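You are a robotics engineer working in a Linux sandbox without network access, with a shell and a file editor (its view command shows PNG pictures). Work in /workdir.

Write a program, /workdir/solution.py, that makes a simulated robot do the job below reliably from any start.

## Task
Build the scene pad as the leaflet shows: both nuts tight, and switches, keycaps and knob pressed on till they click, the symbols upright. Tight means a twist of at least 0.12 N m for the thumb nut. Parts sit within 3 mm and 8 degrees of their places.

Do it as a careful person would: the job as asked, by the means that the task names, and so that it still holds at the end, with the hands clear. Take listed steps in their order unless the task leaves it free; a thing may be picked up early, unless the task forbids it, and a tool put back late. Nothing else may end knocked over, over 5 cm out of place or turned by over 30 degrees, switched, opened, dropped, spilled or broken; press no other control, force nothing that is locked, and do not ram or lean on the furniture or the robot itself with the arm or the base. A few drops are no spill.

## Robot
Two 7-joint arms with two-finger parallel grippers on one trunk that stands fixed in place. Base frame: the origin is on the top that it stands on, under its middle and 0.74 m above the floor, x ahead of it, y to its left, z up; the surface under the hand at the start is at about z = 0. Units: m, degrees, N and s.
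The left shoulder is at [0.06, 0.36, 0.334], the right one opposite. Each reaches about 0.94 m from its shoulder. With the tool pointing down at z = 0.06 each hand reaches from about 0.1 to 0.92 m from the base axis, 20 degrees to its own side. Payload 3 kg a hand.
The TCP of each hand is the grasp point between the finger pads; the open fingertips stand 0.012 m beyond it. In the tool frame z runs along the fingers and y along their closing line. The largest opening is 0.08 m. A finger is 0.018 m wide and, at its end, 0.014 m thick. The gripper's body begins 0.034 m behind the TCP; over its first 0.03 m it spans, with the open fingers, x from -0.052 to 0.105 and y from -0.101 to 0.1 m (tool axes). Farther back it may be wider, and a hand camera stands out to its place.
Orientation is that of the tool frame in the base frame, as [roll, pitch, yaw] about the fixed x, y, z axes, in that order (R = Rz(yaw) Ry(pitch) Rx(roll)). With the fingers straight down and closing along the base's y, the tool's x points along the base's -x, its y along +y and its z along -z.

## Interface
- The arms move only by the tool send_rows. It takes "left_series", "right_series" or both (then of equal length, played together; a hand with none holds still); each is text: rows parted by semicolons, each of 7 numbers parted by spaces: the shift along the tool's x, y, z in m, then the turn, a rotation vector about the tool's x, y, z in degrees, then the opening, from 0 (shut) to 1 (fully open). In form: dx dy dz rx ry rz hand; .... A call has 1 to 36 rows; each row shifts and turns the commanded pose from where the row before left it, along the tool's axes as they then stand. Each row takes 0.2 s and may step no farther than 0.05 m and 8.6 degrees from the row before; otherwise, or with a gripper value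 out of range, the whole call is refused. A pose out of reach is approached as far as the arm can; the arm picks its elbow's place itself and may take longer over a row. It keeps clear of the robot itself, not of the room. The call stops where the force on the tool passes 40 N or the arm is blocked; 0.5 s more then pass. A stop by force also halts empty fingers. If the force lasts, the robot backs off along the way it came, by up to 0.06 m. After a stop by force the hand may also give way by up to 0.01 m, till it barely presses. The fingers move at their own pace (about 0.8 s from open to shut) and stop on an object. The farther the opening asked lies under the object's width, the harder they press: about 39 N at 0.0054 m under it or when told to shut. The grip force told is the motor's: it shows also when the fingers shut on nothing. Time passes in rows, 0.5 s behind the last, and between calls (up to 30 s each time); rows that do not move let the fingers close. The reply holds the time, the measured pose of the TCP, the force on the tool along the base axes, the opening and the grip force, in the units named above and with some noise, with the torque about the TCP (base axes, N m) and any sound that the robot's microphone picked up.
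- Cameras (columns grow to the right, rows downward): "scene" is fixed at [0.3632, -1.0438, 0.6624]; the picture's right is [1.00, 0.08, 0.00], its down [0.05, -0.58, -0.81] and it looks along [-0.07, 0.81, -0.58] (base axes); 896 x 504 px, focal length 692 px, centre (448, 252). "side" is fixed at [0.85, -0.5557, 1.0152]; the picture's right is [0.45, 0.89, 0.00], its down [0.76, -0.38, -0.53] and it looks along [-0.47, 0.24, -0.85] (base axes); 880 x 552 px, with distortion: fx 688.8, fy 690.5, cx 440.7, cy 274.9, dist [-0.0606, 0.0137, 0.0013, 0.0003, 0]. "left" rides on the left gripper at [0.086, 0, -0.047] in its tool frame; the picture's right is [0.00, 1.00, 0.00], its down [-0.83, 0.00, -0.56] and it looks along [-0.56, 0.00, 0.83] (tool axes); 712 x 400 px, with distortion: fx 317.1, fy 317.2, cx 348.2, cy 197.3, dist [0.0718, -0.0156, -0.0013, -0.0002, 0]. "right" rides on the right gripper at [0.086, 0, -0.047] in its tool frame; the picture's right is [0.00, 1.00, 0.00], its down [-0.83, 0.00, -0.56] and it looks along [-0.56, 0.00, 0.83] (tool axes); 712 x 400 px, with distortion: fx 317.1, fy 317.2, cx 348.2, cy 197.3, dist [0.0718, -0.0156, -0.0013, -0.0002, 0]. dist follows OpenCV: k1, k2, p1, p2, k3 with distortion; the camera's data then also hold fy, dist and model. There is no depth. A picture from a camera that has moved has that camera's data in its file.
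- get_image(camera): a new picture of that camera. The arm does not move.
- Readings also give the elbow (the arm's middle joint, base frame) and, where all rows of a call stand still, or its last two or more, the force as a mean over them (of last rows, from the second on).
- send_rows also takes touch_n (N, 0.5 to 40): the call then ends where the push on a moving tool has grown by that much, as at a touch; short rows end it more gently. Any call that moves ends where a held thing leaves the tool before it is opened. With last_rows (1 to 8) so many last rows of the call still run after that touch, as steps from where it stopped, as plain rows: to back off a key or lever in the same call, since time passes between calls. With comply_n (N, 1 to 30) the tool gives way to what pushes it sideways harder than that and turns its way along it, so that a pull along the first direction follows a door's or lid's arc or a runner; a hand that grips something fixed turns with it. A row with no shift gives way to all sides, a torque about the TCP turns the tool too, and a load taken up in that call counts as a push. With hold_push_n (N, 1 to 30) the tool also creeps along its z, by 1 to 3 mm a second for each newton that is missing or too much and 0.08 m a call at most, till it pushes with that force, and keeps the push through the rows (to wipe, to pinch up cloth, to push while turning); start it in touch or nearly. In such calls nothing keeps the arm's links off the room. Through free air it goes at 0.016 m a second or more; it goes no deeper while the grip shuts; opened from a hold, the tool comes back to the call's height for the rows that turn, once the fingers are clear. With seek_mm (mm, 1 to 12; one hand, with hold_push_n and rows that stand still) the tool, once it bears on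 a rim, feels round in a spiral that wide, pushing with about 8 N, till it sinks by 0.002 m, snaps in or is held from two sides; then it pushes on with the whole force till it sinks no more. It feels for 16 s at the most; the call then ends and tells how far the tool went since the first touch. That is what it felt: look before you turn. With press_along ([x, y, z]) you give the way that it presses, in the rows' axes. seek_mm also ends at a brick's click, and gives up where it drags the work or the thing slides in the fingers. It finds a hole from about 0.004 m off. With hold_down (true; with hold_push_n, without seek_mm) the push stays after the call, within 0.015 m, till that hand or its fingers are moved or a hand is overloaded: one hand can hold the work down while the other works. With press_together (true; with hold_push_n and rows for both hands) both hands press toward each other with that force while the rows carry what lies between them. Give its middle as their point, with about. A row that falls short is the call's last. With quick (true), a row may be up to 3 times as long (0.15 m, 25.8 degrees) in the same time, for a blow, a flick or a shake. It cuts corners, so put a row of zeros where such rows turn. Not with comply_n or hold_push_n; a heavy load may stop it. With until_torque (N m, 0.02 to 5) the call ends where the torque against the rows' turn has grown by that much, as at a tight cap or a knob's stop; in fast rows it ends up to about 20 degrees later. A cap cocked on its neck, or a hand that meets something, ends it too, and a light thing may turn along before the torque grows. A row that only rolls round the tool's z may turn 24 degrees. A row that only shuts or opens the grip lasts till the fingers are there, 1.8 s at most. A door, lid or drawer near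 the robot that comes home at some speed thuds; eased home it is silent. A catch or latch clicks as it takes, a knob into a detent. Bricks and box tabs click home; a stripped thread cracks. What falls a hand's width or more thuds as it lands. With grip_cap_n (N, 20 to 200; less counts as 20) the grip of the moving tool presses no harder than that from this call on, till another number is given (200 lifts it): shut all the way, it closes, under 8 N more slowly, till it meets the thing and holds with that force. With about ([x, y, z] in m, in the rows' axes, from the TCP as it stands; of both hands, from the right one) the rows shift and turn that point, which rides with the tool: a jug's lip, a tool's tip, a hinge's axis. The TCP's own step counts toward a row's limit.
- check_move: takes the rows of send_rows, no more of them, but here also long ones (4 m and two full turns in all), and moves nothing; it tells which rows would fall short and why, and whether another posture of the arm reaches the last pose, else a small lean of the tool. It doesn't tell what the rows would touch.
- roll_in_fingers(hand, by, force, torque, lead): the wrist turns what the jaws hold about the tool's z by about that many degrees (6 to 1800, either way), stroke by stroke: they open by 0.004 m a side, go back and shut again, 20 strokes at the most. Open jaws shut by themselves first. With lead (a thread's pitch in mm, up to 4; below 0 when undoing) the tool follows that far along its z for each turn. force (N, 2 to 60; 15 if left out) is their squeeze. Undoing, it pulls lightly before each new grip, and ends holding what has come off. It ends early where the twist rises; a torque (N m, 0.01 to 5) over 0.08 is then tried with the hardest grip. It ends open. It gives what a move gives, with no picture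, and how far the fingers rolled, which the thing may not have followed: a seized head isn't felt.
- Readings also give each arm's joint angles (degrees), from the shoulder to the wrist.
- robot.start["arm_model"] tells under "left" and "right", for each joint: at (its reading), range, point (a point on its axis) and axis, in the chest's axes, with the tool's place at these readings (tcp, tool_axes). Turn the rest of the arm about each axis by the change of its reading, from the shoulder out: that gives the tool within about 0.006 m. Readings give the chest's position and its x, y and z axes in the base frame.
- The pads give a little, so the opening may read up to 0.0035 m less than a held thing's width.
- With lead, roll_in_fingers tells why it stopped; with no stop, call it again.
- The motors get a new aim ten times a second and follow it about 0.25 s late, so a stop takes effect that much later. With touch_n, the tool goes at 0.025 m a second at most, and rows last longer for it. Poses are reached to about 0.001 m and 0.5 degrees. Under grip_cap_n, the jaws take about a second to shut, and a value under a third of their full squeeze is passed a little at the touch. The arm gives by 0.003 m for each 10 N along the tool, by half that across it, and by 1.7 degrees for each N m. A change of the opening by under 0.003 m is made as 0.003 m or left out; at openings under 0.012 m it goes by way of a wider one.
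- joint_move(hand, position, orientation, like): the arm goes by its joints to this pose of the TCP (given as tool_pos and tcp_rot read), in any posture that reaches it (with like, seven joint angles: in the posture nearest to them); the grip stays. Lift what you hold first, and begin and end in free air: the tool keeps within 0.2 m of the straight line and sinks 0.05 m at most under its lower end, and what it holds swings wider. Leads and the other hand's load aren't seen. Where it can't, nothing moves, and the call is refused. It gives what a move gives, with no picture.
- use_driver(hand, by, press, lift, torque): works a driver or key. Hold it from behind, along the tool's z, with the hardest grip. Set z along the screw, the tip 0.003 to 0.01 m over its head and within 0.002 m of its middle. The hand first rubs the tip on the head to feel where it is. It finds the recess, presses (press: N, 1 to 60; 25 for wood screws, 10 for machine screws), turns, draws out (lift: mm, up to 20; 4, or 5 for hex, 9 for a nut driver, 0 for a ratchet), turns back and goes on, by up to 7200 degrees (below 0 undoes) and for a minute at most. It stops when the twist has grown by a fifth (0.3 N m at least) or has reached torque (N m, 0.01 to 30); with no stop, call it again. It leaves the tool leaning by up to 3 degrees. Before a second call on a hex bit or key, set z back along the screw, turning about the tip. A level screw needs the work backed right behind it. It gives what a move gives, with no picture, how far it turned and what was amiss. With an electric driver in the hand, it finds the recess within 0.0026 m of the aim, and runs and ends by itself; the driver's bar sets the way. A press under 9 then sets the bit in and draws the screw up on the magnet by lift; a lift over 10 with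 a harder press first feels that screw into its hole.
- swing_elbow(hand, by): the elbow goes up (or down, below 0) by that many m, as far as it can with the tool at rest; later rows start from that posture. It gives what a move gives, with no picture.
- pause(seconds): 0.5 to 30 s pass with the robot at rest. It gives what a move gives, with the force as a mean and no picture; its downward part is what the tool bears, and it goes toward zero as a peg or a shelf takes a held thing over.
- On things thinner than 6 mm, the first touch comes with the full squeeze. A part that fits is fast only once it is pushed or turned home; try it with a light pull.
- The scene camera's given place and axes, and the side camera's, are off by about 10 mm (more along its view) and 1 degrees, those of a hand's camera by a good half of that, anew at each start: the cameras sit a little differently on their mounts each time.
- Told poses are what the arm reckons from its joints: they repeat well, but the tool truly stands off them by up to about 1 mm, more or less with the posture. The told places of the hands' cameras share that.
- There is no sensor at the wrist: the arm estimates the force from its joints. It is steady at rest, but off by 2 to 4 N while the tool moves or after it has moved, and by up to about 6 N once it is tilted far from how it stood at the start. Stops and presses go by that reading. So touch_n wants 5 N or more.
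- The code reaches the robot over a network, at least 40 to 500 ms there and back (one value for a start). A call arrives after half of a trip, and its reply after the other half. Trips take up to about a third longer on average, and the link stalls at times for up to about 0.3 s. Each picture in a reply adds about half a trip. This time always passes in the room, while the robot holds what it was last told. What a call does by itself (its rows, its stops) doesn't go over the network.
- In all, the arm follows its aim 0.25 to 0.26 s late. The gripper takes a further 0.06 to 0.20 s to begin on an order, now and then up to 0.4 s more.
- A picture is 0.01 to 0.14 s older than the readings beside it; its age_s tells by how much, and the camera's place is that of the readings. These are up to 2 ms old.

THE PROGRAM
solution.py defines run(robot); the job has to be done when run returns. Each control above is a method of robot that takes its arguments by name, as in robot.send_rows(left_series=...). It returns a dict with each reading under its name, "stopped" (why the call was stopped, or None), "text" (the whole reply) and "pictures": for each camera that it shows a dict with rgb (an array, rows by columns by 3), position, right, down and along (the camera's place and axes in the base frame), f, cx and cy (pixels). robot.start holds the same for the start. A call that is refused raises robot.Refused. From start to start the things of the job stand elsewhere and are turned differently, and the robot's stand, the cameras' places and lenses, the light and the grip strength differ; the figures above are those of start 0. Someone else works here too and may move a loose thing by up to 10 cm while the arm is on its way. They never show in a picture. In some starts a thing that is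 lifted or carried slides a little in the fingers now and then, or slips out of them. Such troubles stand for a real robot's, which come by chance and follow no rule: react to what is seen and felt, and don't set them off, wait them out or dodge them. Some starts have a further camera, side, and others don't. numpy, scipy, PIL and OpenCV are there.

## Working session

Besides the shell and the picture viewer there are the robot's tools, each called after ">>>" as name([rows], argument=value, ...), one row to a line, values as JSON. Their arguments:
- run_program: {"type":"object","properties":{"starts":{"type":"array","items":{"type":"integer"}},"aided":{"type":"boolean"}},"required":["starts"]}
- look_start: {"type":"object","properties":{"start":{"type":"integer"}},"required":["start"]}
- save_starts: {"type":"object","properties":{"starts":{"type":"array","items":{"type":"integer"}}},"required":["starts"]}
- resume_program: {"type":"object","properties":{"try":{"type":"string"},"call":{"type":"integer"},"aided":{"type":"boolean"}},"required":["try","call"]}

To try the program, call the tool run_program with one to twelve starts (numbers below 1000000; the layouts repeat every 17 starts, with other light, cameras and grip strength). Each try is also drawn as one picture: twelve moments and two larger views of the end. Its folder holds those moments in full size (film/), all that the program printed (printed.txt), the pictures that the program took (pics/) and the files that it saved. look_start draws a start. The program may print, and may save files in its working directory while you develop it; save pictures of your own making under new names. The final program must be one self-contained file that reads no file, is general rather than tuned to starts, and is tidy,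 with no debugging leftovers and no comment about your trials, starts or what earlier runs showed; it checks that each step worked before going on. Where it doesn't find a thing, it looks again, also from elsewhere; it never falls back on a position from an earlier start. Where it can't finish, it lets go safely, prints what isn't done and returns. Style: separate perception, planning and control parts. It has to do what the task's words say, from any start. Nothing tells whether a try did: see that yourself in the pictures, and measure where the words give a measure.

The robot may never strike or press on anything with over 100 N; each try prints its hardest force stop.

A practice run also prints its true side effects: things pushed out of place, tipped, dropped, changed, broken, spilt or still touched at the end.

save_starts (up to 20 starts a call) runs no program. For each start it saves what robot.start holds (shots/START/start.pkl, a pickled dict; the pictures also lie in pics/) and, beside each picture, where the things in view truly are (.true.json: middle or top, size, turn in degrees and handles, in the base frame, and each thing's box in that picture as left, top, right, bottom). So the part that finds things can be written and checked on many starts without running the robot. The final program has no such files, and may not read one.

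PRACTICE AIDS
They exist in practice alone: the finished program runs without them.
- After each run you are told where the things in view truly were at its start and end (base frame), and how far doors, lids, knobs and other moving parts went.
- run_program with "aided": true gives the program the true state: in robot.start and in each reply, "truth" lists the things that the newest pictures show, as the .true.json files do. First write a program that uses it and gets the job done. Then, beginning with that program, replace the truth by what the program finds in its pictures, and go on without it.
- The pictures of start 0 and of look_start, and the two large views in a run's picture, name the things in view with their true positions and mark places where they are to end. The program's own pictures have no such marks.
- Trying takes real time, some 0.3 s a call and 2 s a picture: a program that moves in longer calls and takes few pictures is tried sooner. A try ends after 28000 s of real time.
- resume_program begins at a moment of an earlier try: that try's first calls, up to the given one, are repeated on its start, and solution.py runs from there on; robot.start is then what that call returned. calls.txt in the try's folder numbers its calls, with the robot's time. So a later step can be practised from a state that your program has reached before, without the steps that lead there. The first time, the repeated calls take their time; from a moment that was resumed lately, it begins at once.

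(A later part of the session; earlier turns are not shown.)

```bash
cd /workdir; ls; ls runs | tail -20; wc -l src/*.py; cat dev/sl.sh; cat dev/cl.sh
```

```text
build.py
dev
pics
runs
shots
solution.py
src
start0
tmp
026_start9
027_start0
027_start9
028_start0
028_start2
028_start4
028_start8
029_start0
029_start2
029_start4
029_start8
030_start4
031_start0
031_start2
031_start4
031_start8
032_start0
032_start16
032_start4
032_start7
  121 src/a_head.py
  238 src/b_sight.py
  171 src/c_shapes.py
  170 src/c_spot.py
  134 src/c_watch.py
  112 src/d_kin.py
  158 src/e_room.py
  194 src/f_grasp.py
  209 src/g_hand.py
  460 src/h_job.py
 1967 total
#!/bin/bash
# sl.sh RUN [width]: the log without joint angles and plain orientations
bash /workdir/dev/cl.sh $1 400 | sed -E 's/ q \[[^]]*\]//; s/ Mz -?[0-9.]+//; s/\{.touch_n.: ([0-9.]+)\}/touch\1/; s/ \((left|right) hand\): the force on the tool passed its limit/ LIMIT/; s/\(the readings are.*//; s/ moved \[[^]]*\] in hand/ in hand/' | cut -c1-${2:-170}
#!/bin/bash
# cl.sh RUN : the log with shortened lines
grep -v "picture [0-9]*$" /workdir/runs/$1/log.txt | sed -E 's/ dq \[[^]]*\]//; s/stopped in row/STOP/; s/ \((left|right) hand\): the force on the tool changed by as much as was asked//; s/ -?0\.00 -?0\.00 / /g; s/\{.grip_cap_n.: 40\}/grip/; s/, / /g; s/  +/ /g' | cut -c1-${2:-200}
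```

```bash
cd /workdir; cat src/a_head.py src/b_sight.py
```

```text
"""Builds the scene pad with two arms, guided by the hand cameras.

The file has five parts: the product and rigid motions, perception, planning, control, and the job.
Lengths are in m and angles in degrees; poses are 4x4 matrices in the base frame unless named otherwise.
"""
import copy
import itertools
from collections import namedtuple
from contextlib import suppress
from functools import cached_property, partial, reduce

import cv2
import numpy as np
from numpy.linalg import inv, norm
from scipy.ndimage import gaussian_filter1d
from scipy.spatial import ConvexHull
from scipy.spatial.distance import cdist
from scipy.spatial.transform import Rotation

MM = 1e-3
SIDES = ("left", "right")

# ======================================================================================================
# The product. Pad frame: origin on the table under the base's middle, x to the right and y to the back
# as the leaflet's view from above shows it (the orange stripe is at the front).
# ======================================================================================================

DECK_Z = 14 * MM
BOARD_THICK = 1.6 * MM
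PLATE_THICK = 5 * MM
PLATE_Z = DECK_Z + BOARD_THICK + PLATE_THICK
SHEET = (160 * MM, 58 * MM)                                 # length and width of both board and plate
STUDS = [(-70 * MM, 12 * MM), (70 * MM, 12 * MM)]
STUD_TOP = 34 * MM
SHAFT = (38 * MM, 0.0)
SHAFT_TOP = 37 * MM
KEYS = {
    "record": (-42 * MM, 17.5 * MM), "play": (-18 * MM, 17.5 * MM), "pause": (6 * MM, 17.5 * MM),
    "stop": (-42 * MM, -17.5 * MM), "plus": (-18 * MM, -17.5 * MM), "minus": (6 * MM, -17.5 * MM),
}
SWITCH_Z = PLATE_Z - 5 * MM                                 # underside of a switch that is home
LEAFLET_WIDTH, LEAFLET_HEIGHT, LEAFLET_LEAN, LEAFLET_DEPTH = 0.42, 0.265, 0.134, 0.193


# ======================================================================================================
# Rigid motions
# ======================================================================================================

def frame(position=(0.0, 0.0, 0.0), rotation=np.eye(3)):
    pose = np.eye(4)
    pose[:3, :3], pose[:3, 3] = rotation, position
    return pose


def shift(x=0.0, y=0.0, z=0.0):
    return frame((x, y, z))


def turn(axis, degrees):
    """Rotation about "x", "y" or "z"; an array of angles gives an array of poses."""
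    angle = np.radians(degrees)
    i, j = {"x": (1, 2), "y": (2, 0), "z": (0, 1)}[axis]
    pose = np.tile(np.eye(4), np.shape(angle) + (1, 1))
    pose[..., i, i] = pose[..., j, j] = np.cos(angle)
    pose[..., j, i], pose[..., i, j] = np.sin(angle), -np.sin(angle)
    return pose


def level(x, y, z=0.0, yaw=0.0):
    return shift(x, y, z) @ turn("z", yaw)


def twist(step):
    """The pose of a shift and a rotation vector, as six numbers."""
    return frame(step[:3], cv2.Rodrigues(np.radians(np.asarray(step[3:6], float)))[0])


def untwist(pose):
    return np.r_[pose[:3, 3], Rotation.from_matrix(pose[:3, :3]).as_rotvec(degrees=True)]


def blend(a, b, share):
    return a @ twist(share * untwist(inv(a) @ b))


def apply(pose, points):
    return np.asarray(points) @ pose[:3, :3].T + pose[:3, 3]


def place_of(pose):
    return pose[:3, 3]


def yaw_of(pose):
    return np.degrees(np.arctan2(pose[1, 0], pose[0, 0]))


def tilt_of(pose):
    return np.degrees(np.arccos(min(1.0, abs(pose[2, 2]))))


def apart(a, b):
    """Level distance between two poses."""
    return norm(a[:2, 3] - b[:2, 3])


def raised(pose, height):
    return shift(z=height) @ pose


def wrap(degrees, period=360):
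    return (degrees + period / 2) % period - period / 2


def unit(vectors):
    return vectors / (norm(vectors, axis=-1, keepdims=True) + 1e-12)


DOWN = turn("y", 180)                                       # fingers down, the camera looking along +x
FINGERTIP = 12.4 * MM                                       # how far the fingers reach beyond the TCP
FULL_OPENING = 0.08


# ======================================================================================================
# Perception: pictures, and models of edges that are fitted to them
# ======================================================================================================

class View:
    """One picture with its lens, the told pose of its camera and the correction of that pose."""

    def __init__(self, picture, fix=np.eye(4), tool=None):
        self.rgb = picture["rgb"].astype(np.float32)
        axes = np.column_stack([picture["right"], picture["down"], picture["along"]])
        self.told = frame(picture["position"], Rotation.from_matrix(axes).as_matrix())
        self.fix, self.tool = fix, tool
        self.lens = np.array([[picture["f"], 0, picture["cx"]], [0, picture.get("fy", picture["f"]), picture["cy"]],
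                              [0, 0, 1]], float)
        self.distortion = np.array(picture.get("dist", np.zeros(5)), float)
        self.hidden = np.zeros(self.rgb.shape[:2], np.uint8)

    @property
    def camera(self):
        return self.told @ self.fix

    def pixels(self, points):
        """Pixels of points given in the camera's frame."""
        x, y = np.moveaxis(points[..., :2] / np.maximum(points[..., 2:], MM), -1, 0)
        k1, k2, p1, p2, k3 = self.distortion
        r2 = np.minimum(x * x + y * y, 2.5)
        gain = 1 + r2 * (k1 + r2 * (k2 + r2 * k3))
        bent = np.stack([x * gain + 2 * p1 * x * y + p2 * (r2 + 2 * x * x),
                         y * gain + p1 * (r2 + 2 * y * y) + 2 * p2 * x * y], -1)
        return bent * np.diag(self.lens)[:2] + self.lens[:2, 2]

    def project(self, points):
        return self.pixels(apply(inv(self.camera), points))

    def sample(self, pixels, image=None):
        pixels = pixels.astype(np.float32)
        return cv2.remap(self.rgb if image is None else image, pixels[..., 0], pixels[..., 1], cv2.INTER_LINEAR,
                         borderMode=cv2.BORDER_REPLICATE)

    def shows(self, pixels, margin=4):
        size = np.array(self.hidden.shape[::-1])
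        inside = ((pixels > margin) & (pixels < size - 1 - margin)).all(-1)
        u, v = np.moveaxis(np.clip(pixels, 0, size - 1).astype(int), -1, 0)
        return inside & (self.hidden[v, u] == 0)

    def hide(self, corners, margin=3):
        """Marks what a convex body, given in the base frame, covers."""
        points = apply(inv(self.camera), np.linspace(corners[:, None], corners, 16).reshape(-1, 3))
        pixels = self.pixels(points[points[:, 2] > 0.01])
        if len(pixels):
            hull = cv2.convexHull(np.round(pixels).astype(np.int32))
            cv2.fillConvexPoly(self.hidden, hull, 1)
            cv2.polylines(self.hidden, [hull], True, 1, 2 * margin)

    def without(self, *bodies):
        view = copy.copy(self)
        view.hidden = self.hidden.copy()
        for corners in bodies:
            view.hide(corners)
        return view

    @cached_property
    def rays(self):
        """Directions, in the camera's frame, of every fourth pixel each way."""
        height, width = self.hidden.shape
        pixels = np.stack(np.meshgrid(np.arange(1.5, width, 4), np.arange(1.5, height, 4)), -1)
        flat = cv2.undistortPoints(pixels.reshape(-1, 1, 2), self.lens, self.distortion).reshape(pixels.shape)
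        return unit(np.dstack([flat, np.ones(flat.shape[:2])]))

    def hide_balls(self, balls, margin):
        middles, radii = apply(inv(self.camera), balls[:, :3]), balls[:, 3] + margin
        distances = norm(middles, axis=1)
        outside = distances > radii
        covered = self.rays @ unit(middles[outside]).T > np.sqrt(1 - (radii / distances)[outside] ** 2)
        self.hidden |= cv2.resize(covered.any(-1).astype(np.uint8), self.hidden.shape[::-1])

    def plan(self, image, points):
        """The image's values at points of the room, and zero where the view doesn't show them."""
        local = apply(inv(self.camera), points)
        pixels = self.pixels(local)
        shown = self.shows(pixels) & (local[..., 2] > 0.02)
        return self.sample(pixels, image) * shown.reshape(shown.shape + (1,) * (image.ndim - 2))

    @cached_property
    def tints(self):
        """For each pixel, against the table's grey: how much lighter, redder than green and yellower than blue."""
        small = self.rgb[2::4, 2::4]
        rays = self.rays @ self.camera[:3, :3].T
        spots = place_of(self.camera) + rays * (self.camera[2, 3] / np.maximum(-rays[..., 2:], 1e-3))
        grey = (np.ptp(small, axis=2) < 0.25 * small.mean(2)) & (small.mean(2) > 55) & (self.hidden[2::4, 2::4] == 0)
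        near = grey & (np.abs(spots[..., :2] - (0.25, 0)) < (0.2, 0.4)).all(-1)
        table = np.median(small[near if near.sum() > 300 else grey if grey.any() else ...].reshape(-1, 3), 0)
        mix = np.array([[1 / 3, 1 / 3, 1 / 3], [1, -1, 0], [0.5, 0.5, -1]])
        return (np.log((self.rgb + 15) / (table + 15)) @ mix.T).astype(np.float32)


# Points on edges, the edges' directions, points on their inner side, and the colour direction in which the
# inner side exceeds the outer.
Edges = namedtuple("Edges", "at along inner hue")

LIGHT = np.ones(3) / 3
DARK = -LIGHT
RED, GREEN, BLUE = np.array([1, -0.5, -0.5]), np.array([-1, 1, 0]), np.array([-1, 0, 1])
ORANGE, YELLOW = -BLUE, np.array([0.5, 0.5, -1])
SHINY = np.zeros(3)                                         # may be lighter or darker


def join(*sets):
    return Edges(*(np.concatenate(column) for column in zip(*sets)))


def pick(edges, which):
    return Edges(*(column[which] for column in edges))


def moved(pose, edges):
    return Edges(apply(pose, edges.at), edges.along @ pose[:3, :3].T, apply(pose, edges.inner), edges.hue)


def rectangle(length, width, x=0.0, y=0.0, z=0.0):
    """Corners, counterclockwise; the measures are in mm as in all shapes below."""
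    return (np.array([[-1, -1, 0], [1, -1, 0], [1, 1, 0], [-1, 1, 0]]) * [length / 2, width / 2, 0] + [x, y, z]) * MM


def square(side, x=0.0, y=0.0, z=0.0):
    return rectangle(side, side, x, y, z)


def circle(diameter, x=0.0, y=0.0, z=0.0, count=20):
    angle = (np.arange(count) + 0.5) * 2 * np.pi / count
    return (np.c_[np.cos(angle), np.sin(angle), 0 * angle] * diameter / 2 / np.cos(np.pi / count) + [x, y, z]) * MM


def strokes(starts, ends, inner, hue, spacing):
    counts = np.maximum(1, np.round(norm(ends - starts, axis=1) / (spacing * MM))).astype(int)
    k = np.repeat(np.arange(len(starts)), counts)
    share = (np.arange(len(k)) - (np.cumsum(counts) - counts)[k] + 0.5) / counts[k]
    return Edges(starts[k] + share[:, None] * (ends - starts)[k], unit(ends - starts)[k],
                 np.broadcast_to(inner, starts.shape)[k], np.tile(np.array(hue, float), (len(k), 1)))


def outline(corners, hue, spacing, eye=None, inset=0.0):
    """Sides of a level polygon with its inside to the left; with an eye, only those that hide their wall."""
    starts, ends = corners, np.roll(corners, -1, 0)
    along = unit(ends - starts)
    left = np.cross([0, 0, 1.0], along)
    keep = np.ones(len(starts), bool) if eye is None else ((eye - starts) * left).sum(1) > 0
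    return strokes((starts + inset * MM * along)[keep], (ends - inset * MM * along)[keep],
                   ((starts + ends) / 2 + MM * left)[keep], hue, spacing)


def silhouette(low, top, hue, spacing, eye, foot=True):
    """Outline of the convex body between two level polygons, as the eye above it sees it."""
    next_low, next_top = np.roll(low, -1, 0), np.roll(top, -1, 0)
    seen = (np.cross(next_low - low, top - low) * (eye - low)).sum(1) > 0
    flank = seen != np.roll(seen, 1)
    return strokes(np.concatenate([low[seen & foot], top[~seen], low[flank]]),
                   np.concatenate([next_low[seen & foot], next_top[~seen], top[flank]]),
                   (low.mean(0) + top.mean(0)) / 2, hue, spacing)


def in_picture(view, edges):
    """Those of the edges (in the camera's frame) that the view shows, with their pixels and outward normals."""
    pixels = view.pixels(edges.at)
    normals = unit((view.pixels(edges.at + 0.1 * MM * edges.along) - pixels)[:, ::-1] * [1, -1])
    normals *= np.sign(((pixels - view.pixels(edges.inner)) * normals).sum(1))[:, None]
    shown = view.shows(pixels) & (edges.at[:, 2] > 0.02)
    return shown, pixels[shown], normals[shown]


def contrast(steps, hues):
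    """How well colour steps suit the hues that are expected of them."""
    return np.where(hues.any(-1), (steps * hues).sum(-1), np.abs(steps.mean(-1)))


def trace(view, pixels, normals, hues, reach):
    """Offset and strength of the steepest colour step along each normal."""
    if not len(pixels):
        return np.zeros(0), np.zeros(0)
    offsets = np.arange(-reach - 2, reach + 2.01, 0.25)
    profile = view.sample(pixels[:, None] + offsets[:, None] * normals[:, None])
    slope = contrast(-4 * gaussian_filter1d(profile, 2.5, axis=1, order=1)[:, 7:-7], hues[:, None])
    before, here, after = slope[:, :-2], slope[:, 1:-1], slope[:, 2:]
    peaks = np.where((here >= before) & (here > after), here, 0)
    top = (np.arange(len(pixels)), peaks.argmax(1))
    fine = 0.125 * (before - after)[top] / np.minimum((before - 2 * here + after)[top], -1e-6)
    return offsets[8:-8][top[1]] + np.clip(fine, -0.125, 0.125), peaks[top]


Fit = namedtuple("Fit", "values support count")
FAINT = 3.0                                                 # grey levels a pixel: weaker steps are no edges


def adjust(shape, views, in_camera, spreads, reaches):
    """Finds the values for which in_camera(view, values) lays the shape on the edges in the views.

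    The values start at zero and are expected within their spreads; the search narrows through the reaches
    (pixels). The support is the share of the visible edge points that lie on an edge in the end.
    """
    spreads = np.asarray(spreads, float)
    values = np.zeros(len(spreads))
    for reach in reaches:
        misses, slopes, count = [], [], 0
        for view in views:
            pose = in_camera(view, values * spreads)
            edges = shape(place_of(inv(pose)))
            shown, pixels, normals = in_picture(view, moved(pose, edges))
            offsets, strengths = trace(view, pixels, normals, edges.hue[shown], reach)
            found, count = strengths > FAINT, count + len(pixels)
            nudged = [view.pixels(apply(in_camera(view, (values + 1e-4 * step) * spreads), edges.at[shown][found]))
                      for step in np.eye(len(values))]
            slopes.append(((nudged - pixels[found]) * normals[found]).sum(-1).T / 1e-4)
            misses.append(-offsets[found])
        misses, slopes = np.concatenate(misses), np.concatenate(slopes)
        step = np.zeros(len(values))
        for _ in range(8):
            weights = 4 / (1 + ((misses + slopes @ step) / (0.15 * reach + 0.05)) ** 2)
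            step = -np.linalg.solve(slopes.T @ (slopes * weights[:, None]) + np.eye(len(values)),
                                    slopes.T @ (weights * misses) + values)
        values += step
    return Fit(values * spreads, (np.abs(misses + slopes @ step) < 0.6).sum() / max(count, 1), count)


Sighting = namedtuple("Sighting", "pose support count")
ON_TABLE = (3 * MM, 3 * MM, 0.7 * MM, 0.1, 0.1, 5)
ANYHOW = (3 * MM, 3 * MM, 3 * MM, 3, 3, 3)


def settle(shape, views, guess, spreads=ON_TABLE, reaches=(5, 4, 3, 2, 1.5)):
    """The pose near the guess at which the shape fits the views."""
    fit = adjust(shape, views, lambda view, step: inv(view.camera) @ guess @ twist(step), spreads, reaches)
    return Sighting(guess @ twist(fit.values), fit.support, fit.count)


def best(sightings):
    return max(sightings, key=lambda sighting: sighting.support)
```

```bash
cd /workdir; cat src/c_shapes.py src/c_spot.py
```

```text
# ------------------------------------------------------------------------------------------------------
# The things' edges as an eye sees them, in frames with the origin under each thing's middle
# ------------------------------------------------------------------------------------------------------

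def base_edges(eye):
    return join(outline(rectangle(175.3, 75.7, z=7.4), DARK, 4, eye, 4),
                outline(rectangle(155.7, 43.9, z=14), LIGHT, 4, eye, 1),
                outline(rectangle(160.1, 4.3, y=-34.4, z=8.7), ORANGE, 4))


def covered_base_edges(eye):
    return join(outline(rectangle(175.3, 75.7, z=7.4), DARK, 4, eye, 4),
                outline(rectangle(160.1, 4.3, y=-34.4, z=8.7), ORANGE, 4))


def leaflet_corners(pose):
    half, depth = LEAFLET_WIDTH / 2, LEAFLET_DEPTH
    return apply(pose, [(x, y, z) for x in (-half, half) for y, z in ((0, 0), (depth, 0), (LEAFLET_LEAN, LEAFLET_HEIGHT))])


def leaflet_edges(eye):
    face = leaflet_corners(np.eye(4))[[0, 3, 5, 2]]
    return strokes(face, np.roll(face, -1, 0), face.mean(0), LIGHT, 12)


def sheet_edges(thickness, hue, eye):
    edges = silhouette(rectangle(160, 58), rectangle(160, 58, z=thickness), hue, 4, eye)
    return pick(edges, (np.abs(edges.at[:, :2]) < np.array(SHEET) / 2 - 4 * MM).any(1))


def board_edges(eye):
    holes = [outline(circle(6, x / MM, y / MM, 1.6, 10)[::-1], GREEN, 3, eye) for x, y in STUDS]
    encoder = silhouette(square(12, 38, 0, 1.6), square(12, 38, 0, 8), -GREEN, 3, eye)
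    return join(sheet_edges(1.6, GREEN, eye), encoder, *holes)


def plate_edges(eye):
    holes = [outline(square(14.1, x / MM, y / MM, 5)[::-1], ORANGE, 3, eye, 1.5) for x, y in KEYS.values()]
    holes += [outline(circle(5.5, x / MM, y / MM, 5, 10)[::-1], ORANGE, 3, eye) for x, y in STUDS]
    return join(sheet_edges(5, ORANGE, eye), outline(square(15.2, 38, 0, 5)[::-1], ORANGE, 3, eye, 1.5), *holes)


def nut_edges(eye):
    return join(silhouette(circle(17.35, z=2.2), circle(17.35, z=11), YELLOW, 3, eye),
                outline(circle(5.6, z=11, count=10), DARK, 3))


def nut_marks(eye):
    return join(outline(circle(17.2, z=11), SHINY, 3), outline(circle(5.6, z=11, count=16), DARK, 3))


def seated_nut_edges(eye):
    return join(silhouette(circle(17.35, z=2.2), circle(17.35, z=11), GREEN, 3, eye, False),
                outline(circle(5, z=12, count=10), BLUE, 3))


def near_sides(side, z, hue, eye):
    """The sides of a square that face the eye; the hue is that of their outer neighbour against them."""
    return outline(square(side, z=z)[::-1], hue, 1.5, eye, 1.5)


def stem_edges(eye):
    red = outline(square(6.65, z=11.5), RED, 1.2, inset=0.6)
    return pick(red, red.at[:, :2] @ unit(eye[:2]) > -MM)


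def switch_edges(eye):
    return join(stem_edges(eye), outline(square(12.7, z=11.4), LIGHT, 1.5, inset=1), near_sides(15.6, 4.9, DARK, eye),
                near_sides(13.6, 1.1, LIGHT, eye))


def switch_marks(eye):
    return join(stem_edges(eye), near_sides(12.7, 11.5, SHINY, eye), near_sides(15.6, 4.9, DARK, eye))


def seated_switch_edges(eye):
    return join(stem_edges(eye), outline(square(12.7, z=11.4), SHINY, 1.5, inset=1), near_sides(15.6, 5, ORANGE, eye))


PLUS = np.array([(x * c - y * s, x * s + y * c, 10) for c, s in ((1, 0), (0, 1), (-1, 0), (0, -1))
                 for x, y in ((4.85, -1.4), (4.85, 1.4), (1.4, 1.4))]) * MM
# For each cap: the hue of its body against grey, the hue of its symbol against its body, and the symbol.
CAP_LOOKS = {
    "record": (RED, (0, 0.5, 0.5), [circle(8.6, z=10, count=16)]),
    "play": (GREEN, LIGHT, [np.array([(-3.3, -4.75, 10), (4.9, 0, 10), (-3.3, 4.75, 10)]) * MM]),
    "pause": (YELLOW, DARK, [rectangle(2.5, 8.6, x, z=10) for x in (-2.3, 2.3)]),
    "stop": (DARK, LIGHT, [square(7.5, z=10)]),
    "plus": (BLUE, LIGHT, [PLUS]),
    "minus": (-GREEN / 2 + BLUE * 0.8, LIGHT, [rectangle(9.6, 2.75, z=10)]),
}


def symbol_edges(name, eye):
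    _, ink, symbol = CAP_LOOKS[name]
    return join(*(outline(corners, ink, 1.3, inset=0.5) for corners in symbol))


def cap_edges(name, eye):
    return join(silhouette(square(17.8), square(15.3, z=9.4), CAP_LOOKS[name][0], 1.5, eye), symbol_edges(name, eye))


def knob_edges(eye):
    rim = outline(circle(19.1, z=15.3, count=30), LIGHT, 2)
    rim.hue[rim.at[:, :2] @ unit(eye[:2]) < -3 * MM] = SHINY
    side = silhouette(circle(20), circle(20, z=15.3), DARK, 2, eye)
    return join(rim, pick(side, side.at[:, 2] < 15 * MM))


# A kind of part: its edges, those of them that show against any background, the support that a true sighting
# has at least, its width between the fingers, its box, the number of turns about its axis that leave it the
# same, and the places of the fingertips on it.
Kind = namedtuple("Kind", "name edges marks sure width size turns grips")


def small_kind(name, edges, marks, sure, width, height, turns, tips):
    grips = [level(0, 0, tips * MM, yaw) for yaw in range(0, 360, 30 if turns == 12 else 90)]
    return Kind(name, edges, marks, sure, width * MM, np.array([width, width, height]) * MM, turns, grips)


BOARD = Kind("board", board_edges, board_edges, 0.42, 12 * MM, np.array([*SHEET, BOARD_THICK]), 1,
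             [level(*SHAFT, 2.8 * MM, yaw) for yaw in (90, -90)])
PLATE = Kind("plate", plate_edges, plate_edges, 0.42, SHEET[1], np.array([*SHEET, PLATE_THICK]), 1,
             [level(0, 0, 0.5 * MM, yaw) @ shift(-22 * MM) for yaw in (0, 180)])
NUT = small_kind("nut", nut_edges, nut_marks, 0.52, 17.4, 11, 12, 4.5)
SWITCH = small_kind("switch", switch_edges, switch_marks, 0.48, 15.6, 15, 4, 3)
KNOB = small_kind("knob", knob_edges, knob_edges, 0.34, 20, 16, 12, 4)
CAPS = {name: small_kind(name, partial(cap_edges, name), partial(symbol_edges, name), 0.55, 18, 10, turns, 0.7)
        for name, turns in zip(KEYS, (4, 1, 2, 4, 4, 2))}
SHEET_COLOURS = {"board": "green", "plate": "orange"}

# A place in the pad: the part's edges and pose there, how high over it the part can first touch, and under
# which height it has found its way in.
Seat = namedtuple("Seat", "label kind edges pose entry entered")
SEATS = (
    [Seat("board", BOARD, board_edges, shift(z=DECK_Z), 20 * MM, 12 * MM),
     Seat("plate", PLATE, plate_edges, shift(z=PLATE_Z - PLATE_THICK), 18.4 * MM, 11 * MM)]
    + [Seat(f"{side} nut", NUT, seated_nut_edges, shift(*stud, PLATE_Z), 13.4 * MM, 7.5 * MM)
       for side, stud in zip(SIDES, STUDS)]
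    + [Seat(f"{name} switch", SWITCH, seated_switch_edges, shift(*key, SWITCH_Z), 6 * MM, 3.6 * MM)
       for name, key in KEYS.items()]
    + [Seat(f"{name} cap", CAPS[name], partial(symbol_edges, name), shift(*key, 27.1 * MM), 4 * MM, 2.9 * MM)
       for name, key in KEYS.items()]
    + [Seat("knob", KNOB, knob_edges, shift(*SHAFT, 27 * MM), 10 * MM, 8 * MM)])


def unhidden(edges, eye, corners):
    """Those of the edges that no upright box with these corners hides from the eye."""
    ends = (np.array([corners.min(0), corners.max(0)])[:, None] - edges.at) / (eye - edges.at + 1e-9)
    return pick(edges, np.maximum(ends.min(0).max(1), 0) >= ends.max(0).min(1))


def built_edges(seats, eye):
    """The plate and the small parts on it, in the pad's frame."""
    shaft = box_corners(shift(*SHAFT), (6 * MM, 6 * MM, SHAFT_TOP))
    sets = []
    for seat in (seat for seat in seats[1:] if seat.kind is not NUT):
        edges = moved(seat.pose, seat.edges(eye - place_of(seat.pose)))
        if seat.kind is PLATE:                              # the base's stripe blurs the plate's front edge
            edges = unhidden(pick(edges, edges.at[:, 1] > MM - SHEET[1] / 2), eye, shaft)
        for other in seats[2:]:
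            if other is not seat:
                edges = unhidden(edges, eye, box_corners(other.pose, other.kind.size, 0.3 * MM))
        sets.append(edges)
    return join(*sets)


def box_corners(pose, size, margin=0.0):
    length, width, height = np.asarray(size) / MM + margin / MM * np.array([2, 2, 1])
    return apply(pose, np.r_[rectangle(length, width), rectangle(length, width, z=height)])


# ------------------------------------------------------------------------------------------------------
# Finding things without knowing where they are
# ------------------------------------------------------------------------------------------------------

def ramp(values, low, high):
    return np.clip((values - low) / (high - low), 0, 1).astype(np.float32)


def colour_maps(view):
    light, red, yellow = np.moveaxis(view.tints, -1, 0)
    brightest = cv2.dilate(light, np.ones((9, 9)))
    busy = cv2.blur(brightest - cv2.erode(light, np.ones((9, 9))), (15, 15))
    return {"orange": ramp(red, 0.2, 0.45) * ramp(yellow, 0.3, 0.6),
            "green": ramp(-red, 0.1, 0.3),
            "dark": ramp(-light, 0.25, 0.55) * ramp(np.abs(red), 0.35, 0.2),
            "print": ramp(cv2.blur(brightest, (15, 15)), 0.02, 0.15) * ramp(busy, 0.2, 0.45)}


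def patch(length, width, x=0.0, y=0.0, z=0.0, rim=None):
    """Points that fill a level rectangle, or only its rim; in mm."""
    points = np.stack(np.meshgrid(np.linspace(-0.5, 0.5, 41) * length, np.linspace(-0.5, 0.5, 21) * width, 0), -1)
    points = points.reshape(-1, 3)
    if rim:
        points = points[(np.abs(points[:, :2]) >= np.array([length, width]) / 2 - rim).any(1)]
    return (points + [x, y, z]) * MM


def sheet_stencil(colour, height):
    return [(colour, 1, patch(152, 52, z=height)), (colour, -1, patch(184, 80, z=height, rim=5))]


# Stencils: the colour to look for, whether it speaks for or against the thing, and where.
BASE_STENCIL = [("dark", 1, patch(170, 70, y=1, z=8, rim=6)), ("orange", 0.4, patch(150, 1, y=-34.4, z=8)),
                ("dark", -1, patch(198, 98, z=8, rim=4)), ("orange", -2, patch(150, 50, y=5, z=12))]
LEAFLET_STENCIL = (
    [("print", 0.25, patch(400, 20, y=share * LEAFLET_LEAN / MM, z=share * LEAFLET_HEIGHT / MM))
     for share in (0.1, 0.35, 0.6, 0.85)]
    + [("print", -0.4, patch(400, 20, y=-40))]
    + [("print", -0.2, patch(20, 20, x, 0.35 * LEAFLET_LEAN / MM, 0.35 * LEAFLET_HEIGHT / MM)) for x in (-245, 245)])


def ground(middle, half, cell):
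    """A square grid of points on the table."""
    steps = np.arange(-half, half, cell)
    return np.stack(np.meshgrid(steps + middle[0], steps + middle[1], 0), -1)[:, :, 0]


def best_match(views, stencil, middle, half, cell, yaws):
    """The level pose within the square at which the stencil suits the views best, and its score (about 1)."""
    grid, maps = ground(middle, half, cell), [colour_maps(view) for view in views]
    layers = []
    for colour, _, points in stencil:
        spots = grid + [0, 0, points[0, 2]]
        seen = sum(view.plan(np.ones(view.hidden.shape, np.float32), spots) for view in views)
        layers.append(sum(view.plan(own[colour], spots) for view, own in zip(views, maps)) / np.maximum(seen, 1))
    reach = int(max(norm(points[:, :2], axis=1).max() for _, _, points in stencil) / cell) + 1
    winner, best_score = None, -np.inf
    for yaw in yaws:
        score = 0
        for layer, (_, weight, points) in zip(layers, stencil):
            kernel = np.zeros((2 * reach + 1,) * 2, np.float32)
            columns, rows = np.round(apply(turn("z", yaw), points)[:, :2] / cell).astype(int).T + reach
            np.add.at(kernel, (rows, columns), weight / len(points))
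            score = score + cv2.filter2D(layer, -1, kernel, borderType=cv2.BORDER_CONSTANT)
        if score.max() > best_score:
            winner, best_score = level(*grid[np.unravel_index(score.argmax(), score.shape)], yaw), score.max()
    return winner, best_score


def find_leaflet_and_base(views):
    """Their poses from views of the whole table; None for one that isn't seen."""
    leaflet, score = best_match(views, LEAFLET_STENCIL, (0.3, 0), 0.7, 0.012, range(0, 360, 5))
    if score < 0.6:
        return None, None
    leaflet = settle(leaflet_edges, views, leaflet, (0.02, 0.02, 0.2 * MM, 0.01, 0.01, 4), (14, 10, 7, 5, 4)).pose
    sightings = []
    for view in (view.without(leaflet_corners(leaflet)) for view in views):
        rough, _ = best_match([view], BASE_STENCIL, (0.25, 0), 0.5, 4 * MM, range(0, 360, 5))
        sightings += [settle(base_edges, [view], rough @ turn("z", yaw), (0.01, 0.01, 0.2 * MM, 0.01, 0.01, 4), (4, 3, 2, 1.5))
                      for yaw in (0, 180)]
    base = max(sightings, key=lambda sighting: sighting.support * sighting.count)
    return leaflet, base.pose if base.support > 0.5 else None


def camera_fix_and_base(views, guess):
    """The correction of the camera's told pose, and the base's pose, on which all the views agree; or None."""
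    fit = adjust(base_edges, views, lambda view, x: inv(view.told @ twist(x[:6])) @ guess @ twist(x[6:]),
                 [6 * MM] * 3 + [0.6] * 3 + [0.01, 0.01, MM, 0.1, 0.1, 3], (30, 25, 20, 15, 10, 8, 5, 3, 2, 2))
    if len(views) >= 4 and fit.support > 0.6:
        return twist(fit.values[:6]), guess @ twist(fit.values[6:])


Blob = namedtuple("Blob", "place name distance")
HUES = {"minus": -56, "plus": -113, "play": 164, "record": 30, "pause": 80}


def name_by_colour(tints):
    """What a small thing seems to be, from the tints of a patch that covers it."""
    light, red, _ = np.sort(tints, 0).T
    _, *colour = tints[np.argsort(-norm(tints[:, 1:], axis=1))[:40]].mean(0)
    hue, depth = np.degrees(np.arctan2(colour[1], colour[0])), norm(colour)
    darkest, lightest = light[:30].mean(), light[-15:].mean()
    if depth > 0.38:
        name = min(HUES, key=lambda name: abs(wrap(HUES[name] - hue)))
        return "nut" if name == "pause" and (hue < 77 or depth < 0.88) else name
    if red[-6:].mean() > 0.17:
        return "switch"
    if darkest < -0.72 and lightest > 0.08:
        return "stop"
    return "knob" if depth < 0.15 and darkest < -0.15 and lightest > 0.05 else None


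def blobs(view):
    """The small things that stand alone on the table in this view."""
    eye, cell = place_of(view.camera), 2 * MM
    grid = ground(eye, min(1.6 * eye[2], 0.4), cell) + [0, 0, 8 * MM]
    tints = view.plan(cv2.GaussianBlur(view.tints, (0, 0), max(0.5, 0.4 * cell * view.lens[0, 0] / eye[2])), grid)
    shown = view.plan(np.ones(view.hidden.shape, np.uint8), grid)
    table = cv2.medianBlur(np.clip(128 + 100 * tints, 0, 255).astype(np.uint8), 31) / np.float32(100) - 1.275
    tints = (tints - table) * shown[..., None]
    energy = cv2.GaussianBlur(norm(tints * np.float32([0.6, 1, 0.7]), axis=2), (0, 0), 1.0)
    lumps = cv2.GaussianBlur(np.minimum(energy, 0.35), (0, 0), 2.8)
    peaks = (lumps == cv2.dilate(lumps, np.ones((11, 11)))) & (lumps > 0.1) & (norm(table[..., 1:], axis=2) < 0.15)
    peaks &= cv2.erode(shown, np.ones((13, 13)), borderValue=0) > 0
    spokes = np.arange(5, 15)[:, None, None] * circle(2, count=24)[:, :2] / MM
    found = []
    for row, column in zip(*np.nonzero(peaks)):
        alone = view.sample(spokes + [column, row], energy).min(0).max() < 0.75 * min(lumps[row, column], 0.2)
        name = name_by_colour(tints[row - 6:row + 7, column - 6:column + 7].reshape(-1, 3))
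        if alone and name:
            found.append(Blob(grid[row, column] * [1, 1, 0], name, norm(grid[row, column] - eye)))
    return found


def sweep(shape, view, guess, reach, yaws):
    """Poses within the level reach of the guess at which the shape lies best on edges: one for each yaw, best first."""
    offsets = ground((0, 0), reach, MM).reshape(-1, 3)
    middle = place_of(guess) + [0, 0, 8 * MM]
    slides = (view.project(middle + offsets) - view.project(middle))[:, None]
    smooth = cv2.GaussianBlur(view.rgb, (0, 0), 0.8)
    found = []
    for yaw in yaws:
        pose = guess @ turn("z", yaw)
        edges = shape(place_of(inv(pose) @ view.camera))
        shown, pixels, normals = in_picture(view, moved(inv(view.camera) @ pose, edges))
        if shown.any():
            steps = np.subtract(*(view.sample(pixels + slides + way * normals, smooth) for way in (-1.5, 1.5)))
            scores = np.tanh(contrast(steps, edges.hue[shown]) / 25).mean(1)
            found.append((scores.max(), frame(offsets[scores.argmax()]) @ pose))
    return [pose for _, pose in sorted(found, key=lambda item: -item[0])] or [guess]


def locate(kind, view, guess, reach=5 * MM, yaws=(-8, 0, 8)):
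    """The pose of a part that the view shows within a few millimetres and degrees of the guess."""
    if kind.name in SHEET_COLOURS:
        return settle(kind.edges, [view], guess, (6 * MM, 6 * MM, 5 * MM, 4, 4, 4), (16, 12, 8, 5, 3, 2, 1.5))
    starts = sweep(kind.edges, view, level(*place_of(guess)[:2], 0, yaw_of(guess)), reach, yaws)[:3]
    sighting = best(settle(kind.edges, [view], start, ON_TABLE, (3, 2, 1.5)) for start in starts)
    marks = settle(kind.marks, [view], sighting.pose, ON_TABLE, (2, 1.5))
    return sighting._replace(support=min(sighting.support, marks.support))


def discover(kind, view, rough):
    """The pose of a part whose place is roughly known, but not how it is turned."""
    if kind.name not in SHEET_COLOURS:
        return locate(kind, view, rough, 15 * MM, np.arange(0, 360 / kind.turns, 10))
    starts = [raised(rough, height) @ turn("z", yaw) for yaw in (0, 180) for height in (0, 0.016)]
    return locate(kind, view, best(locate(kind, view, start) for start in starts).pose)
```

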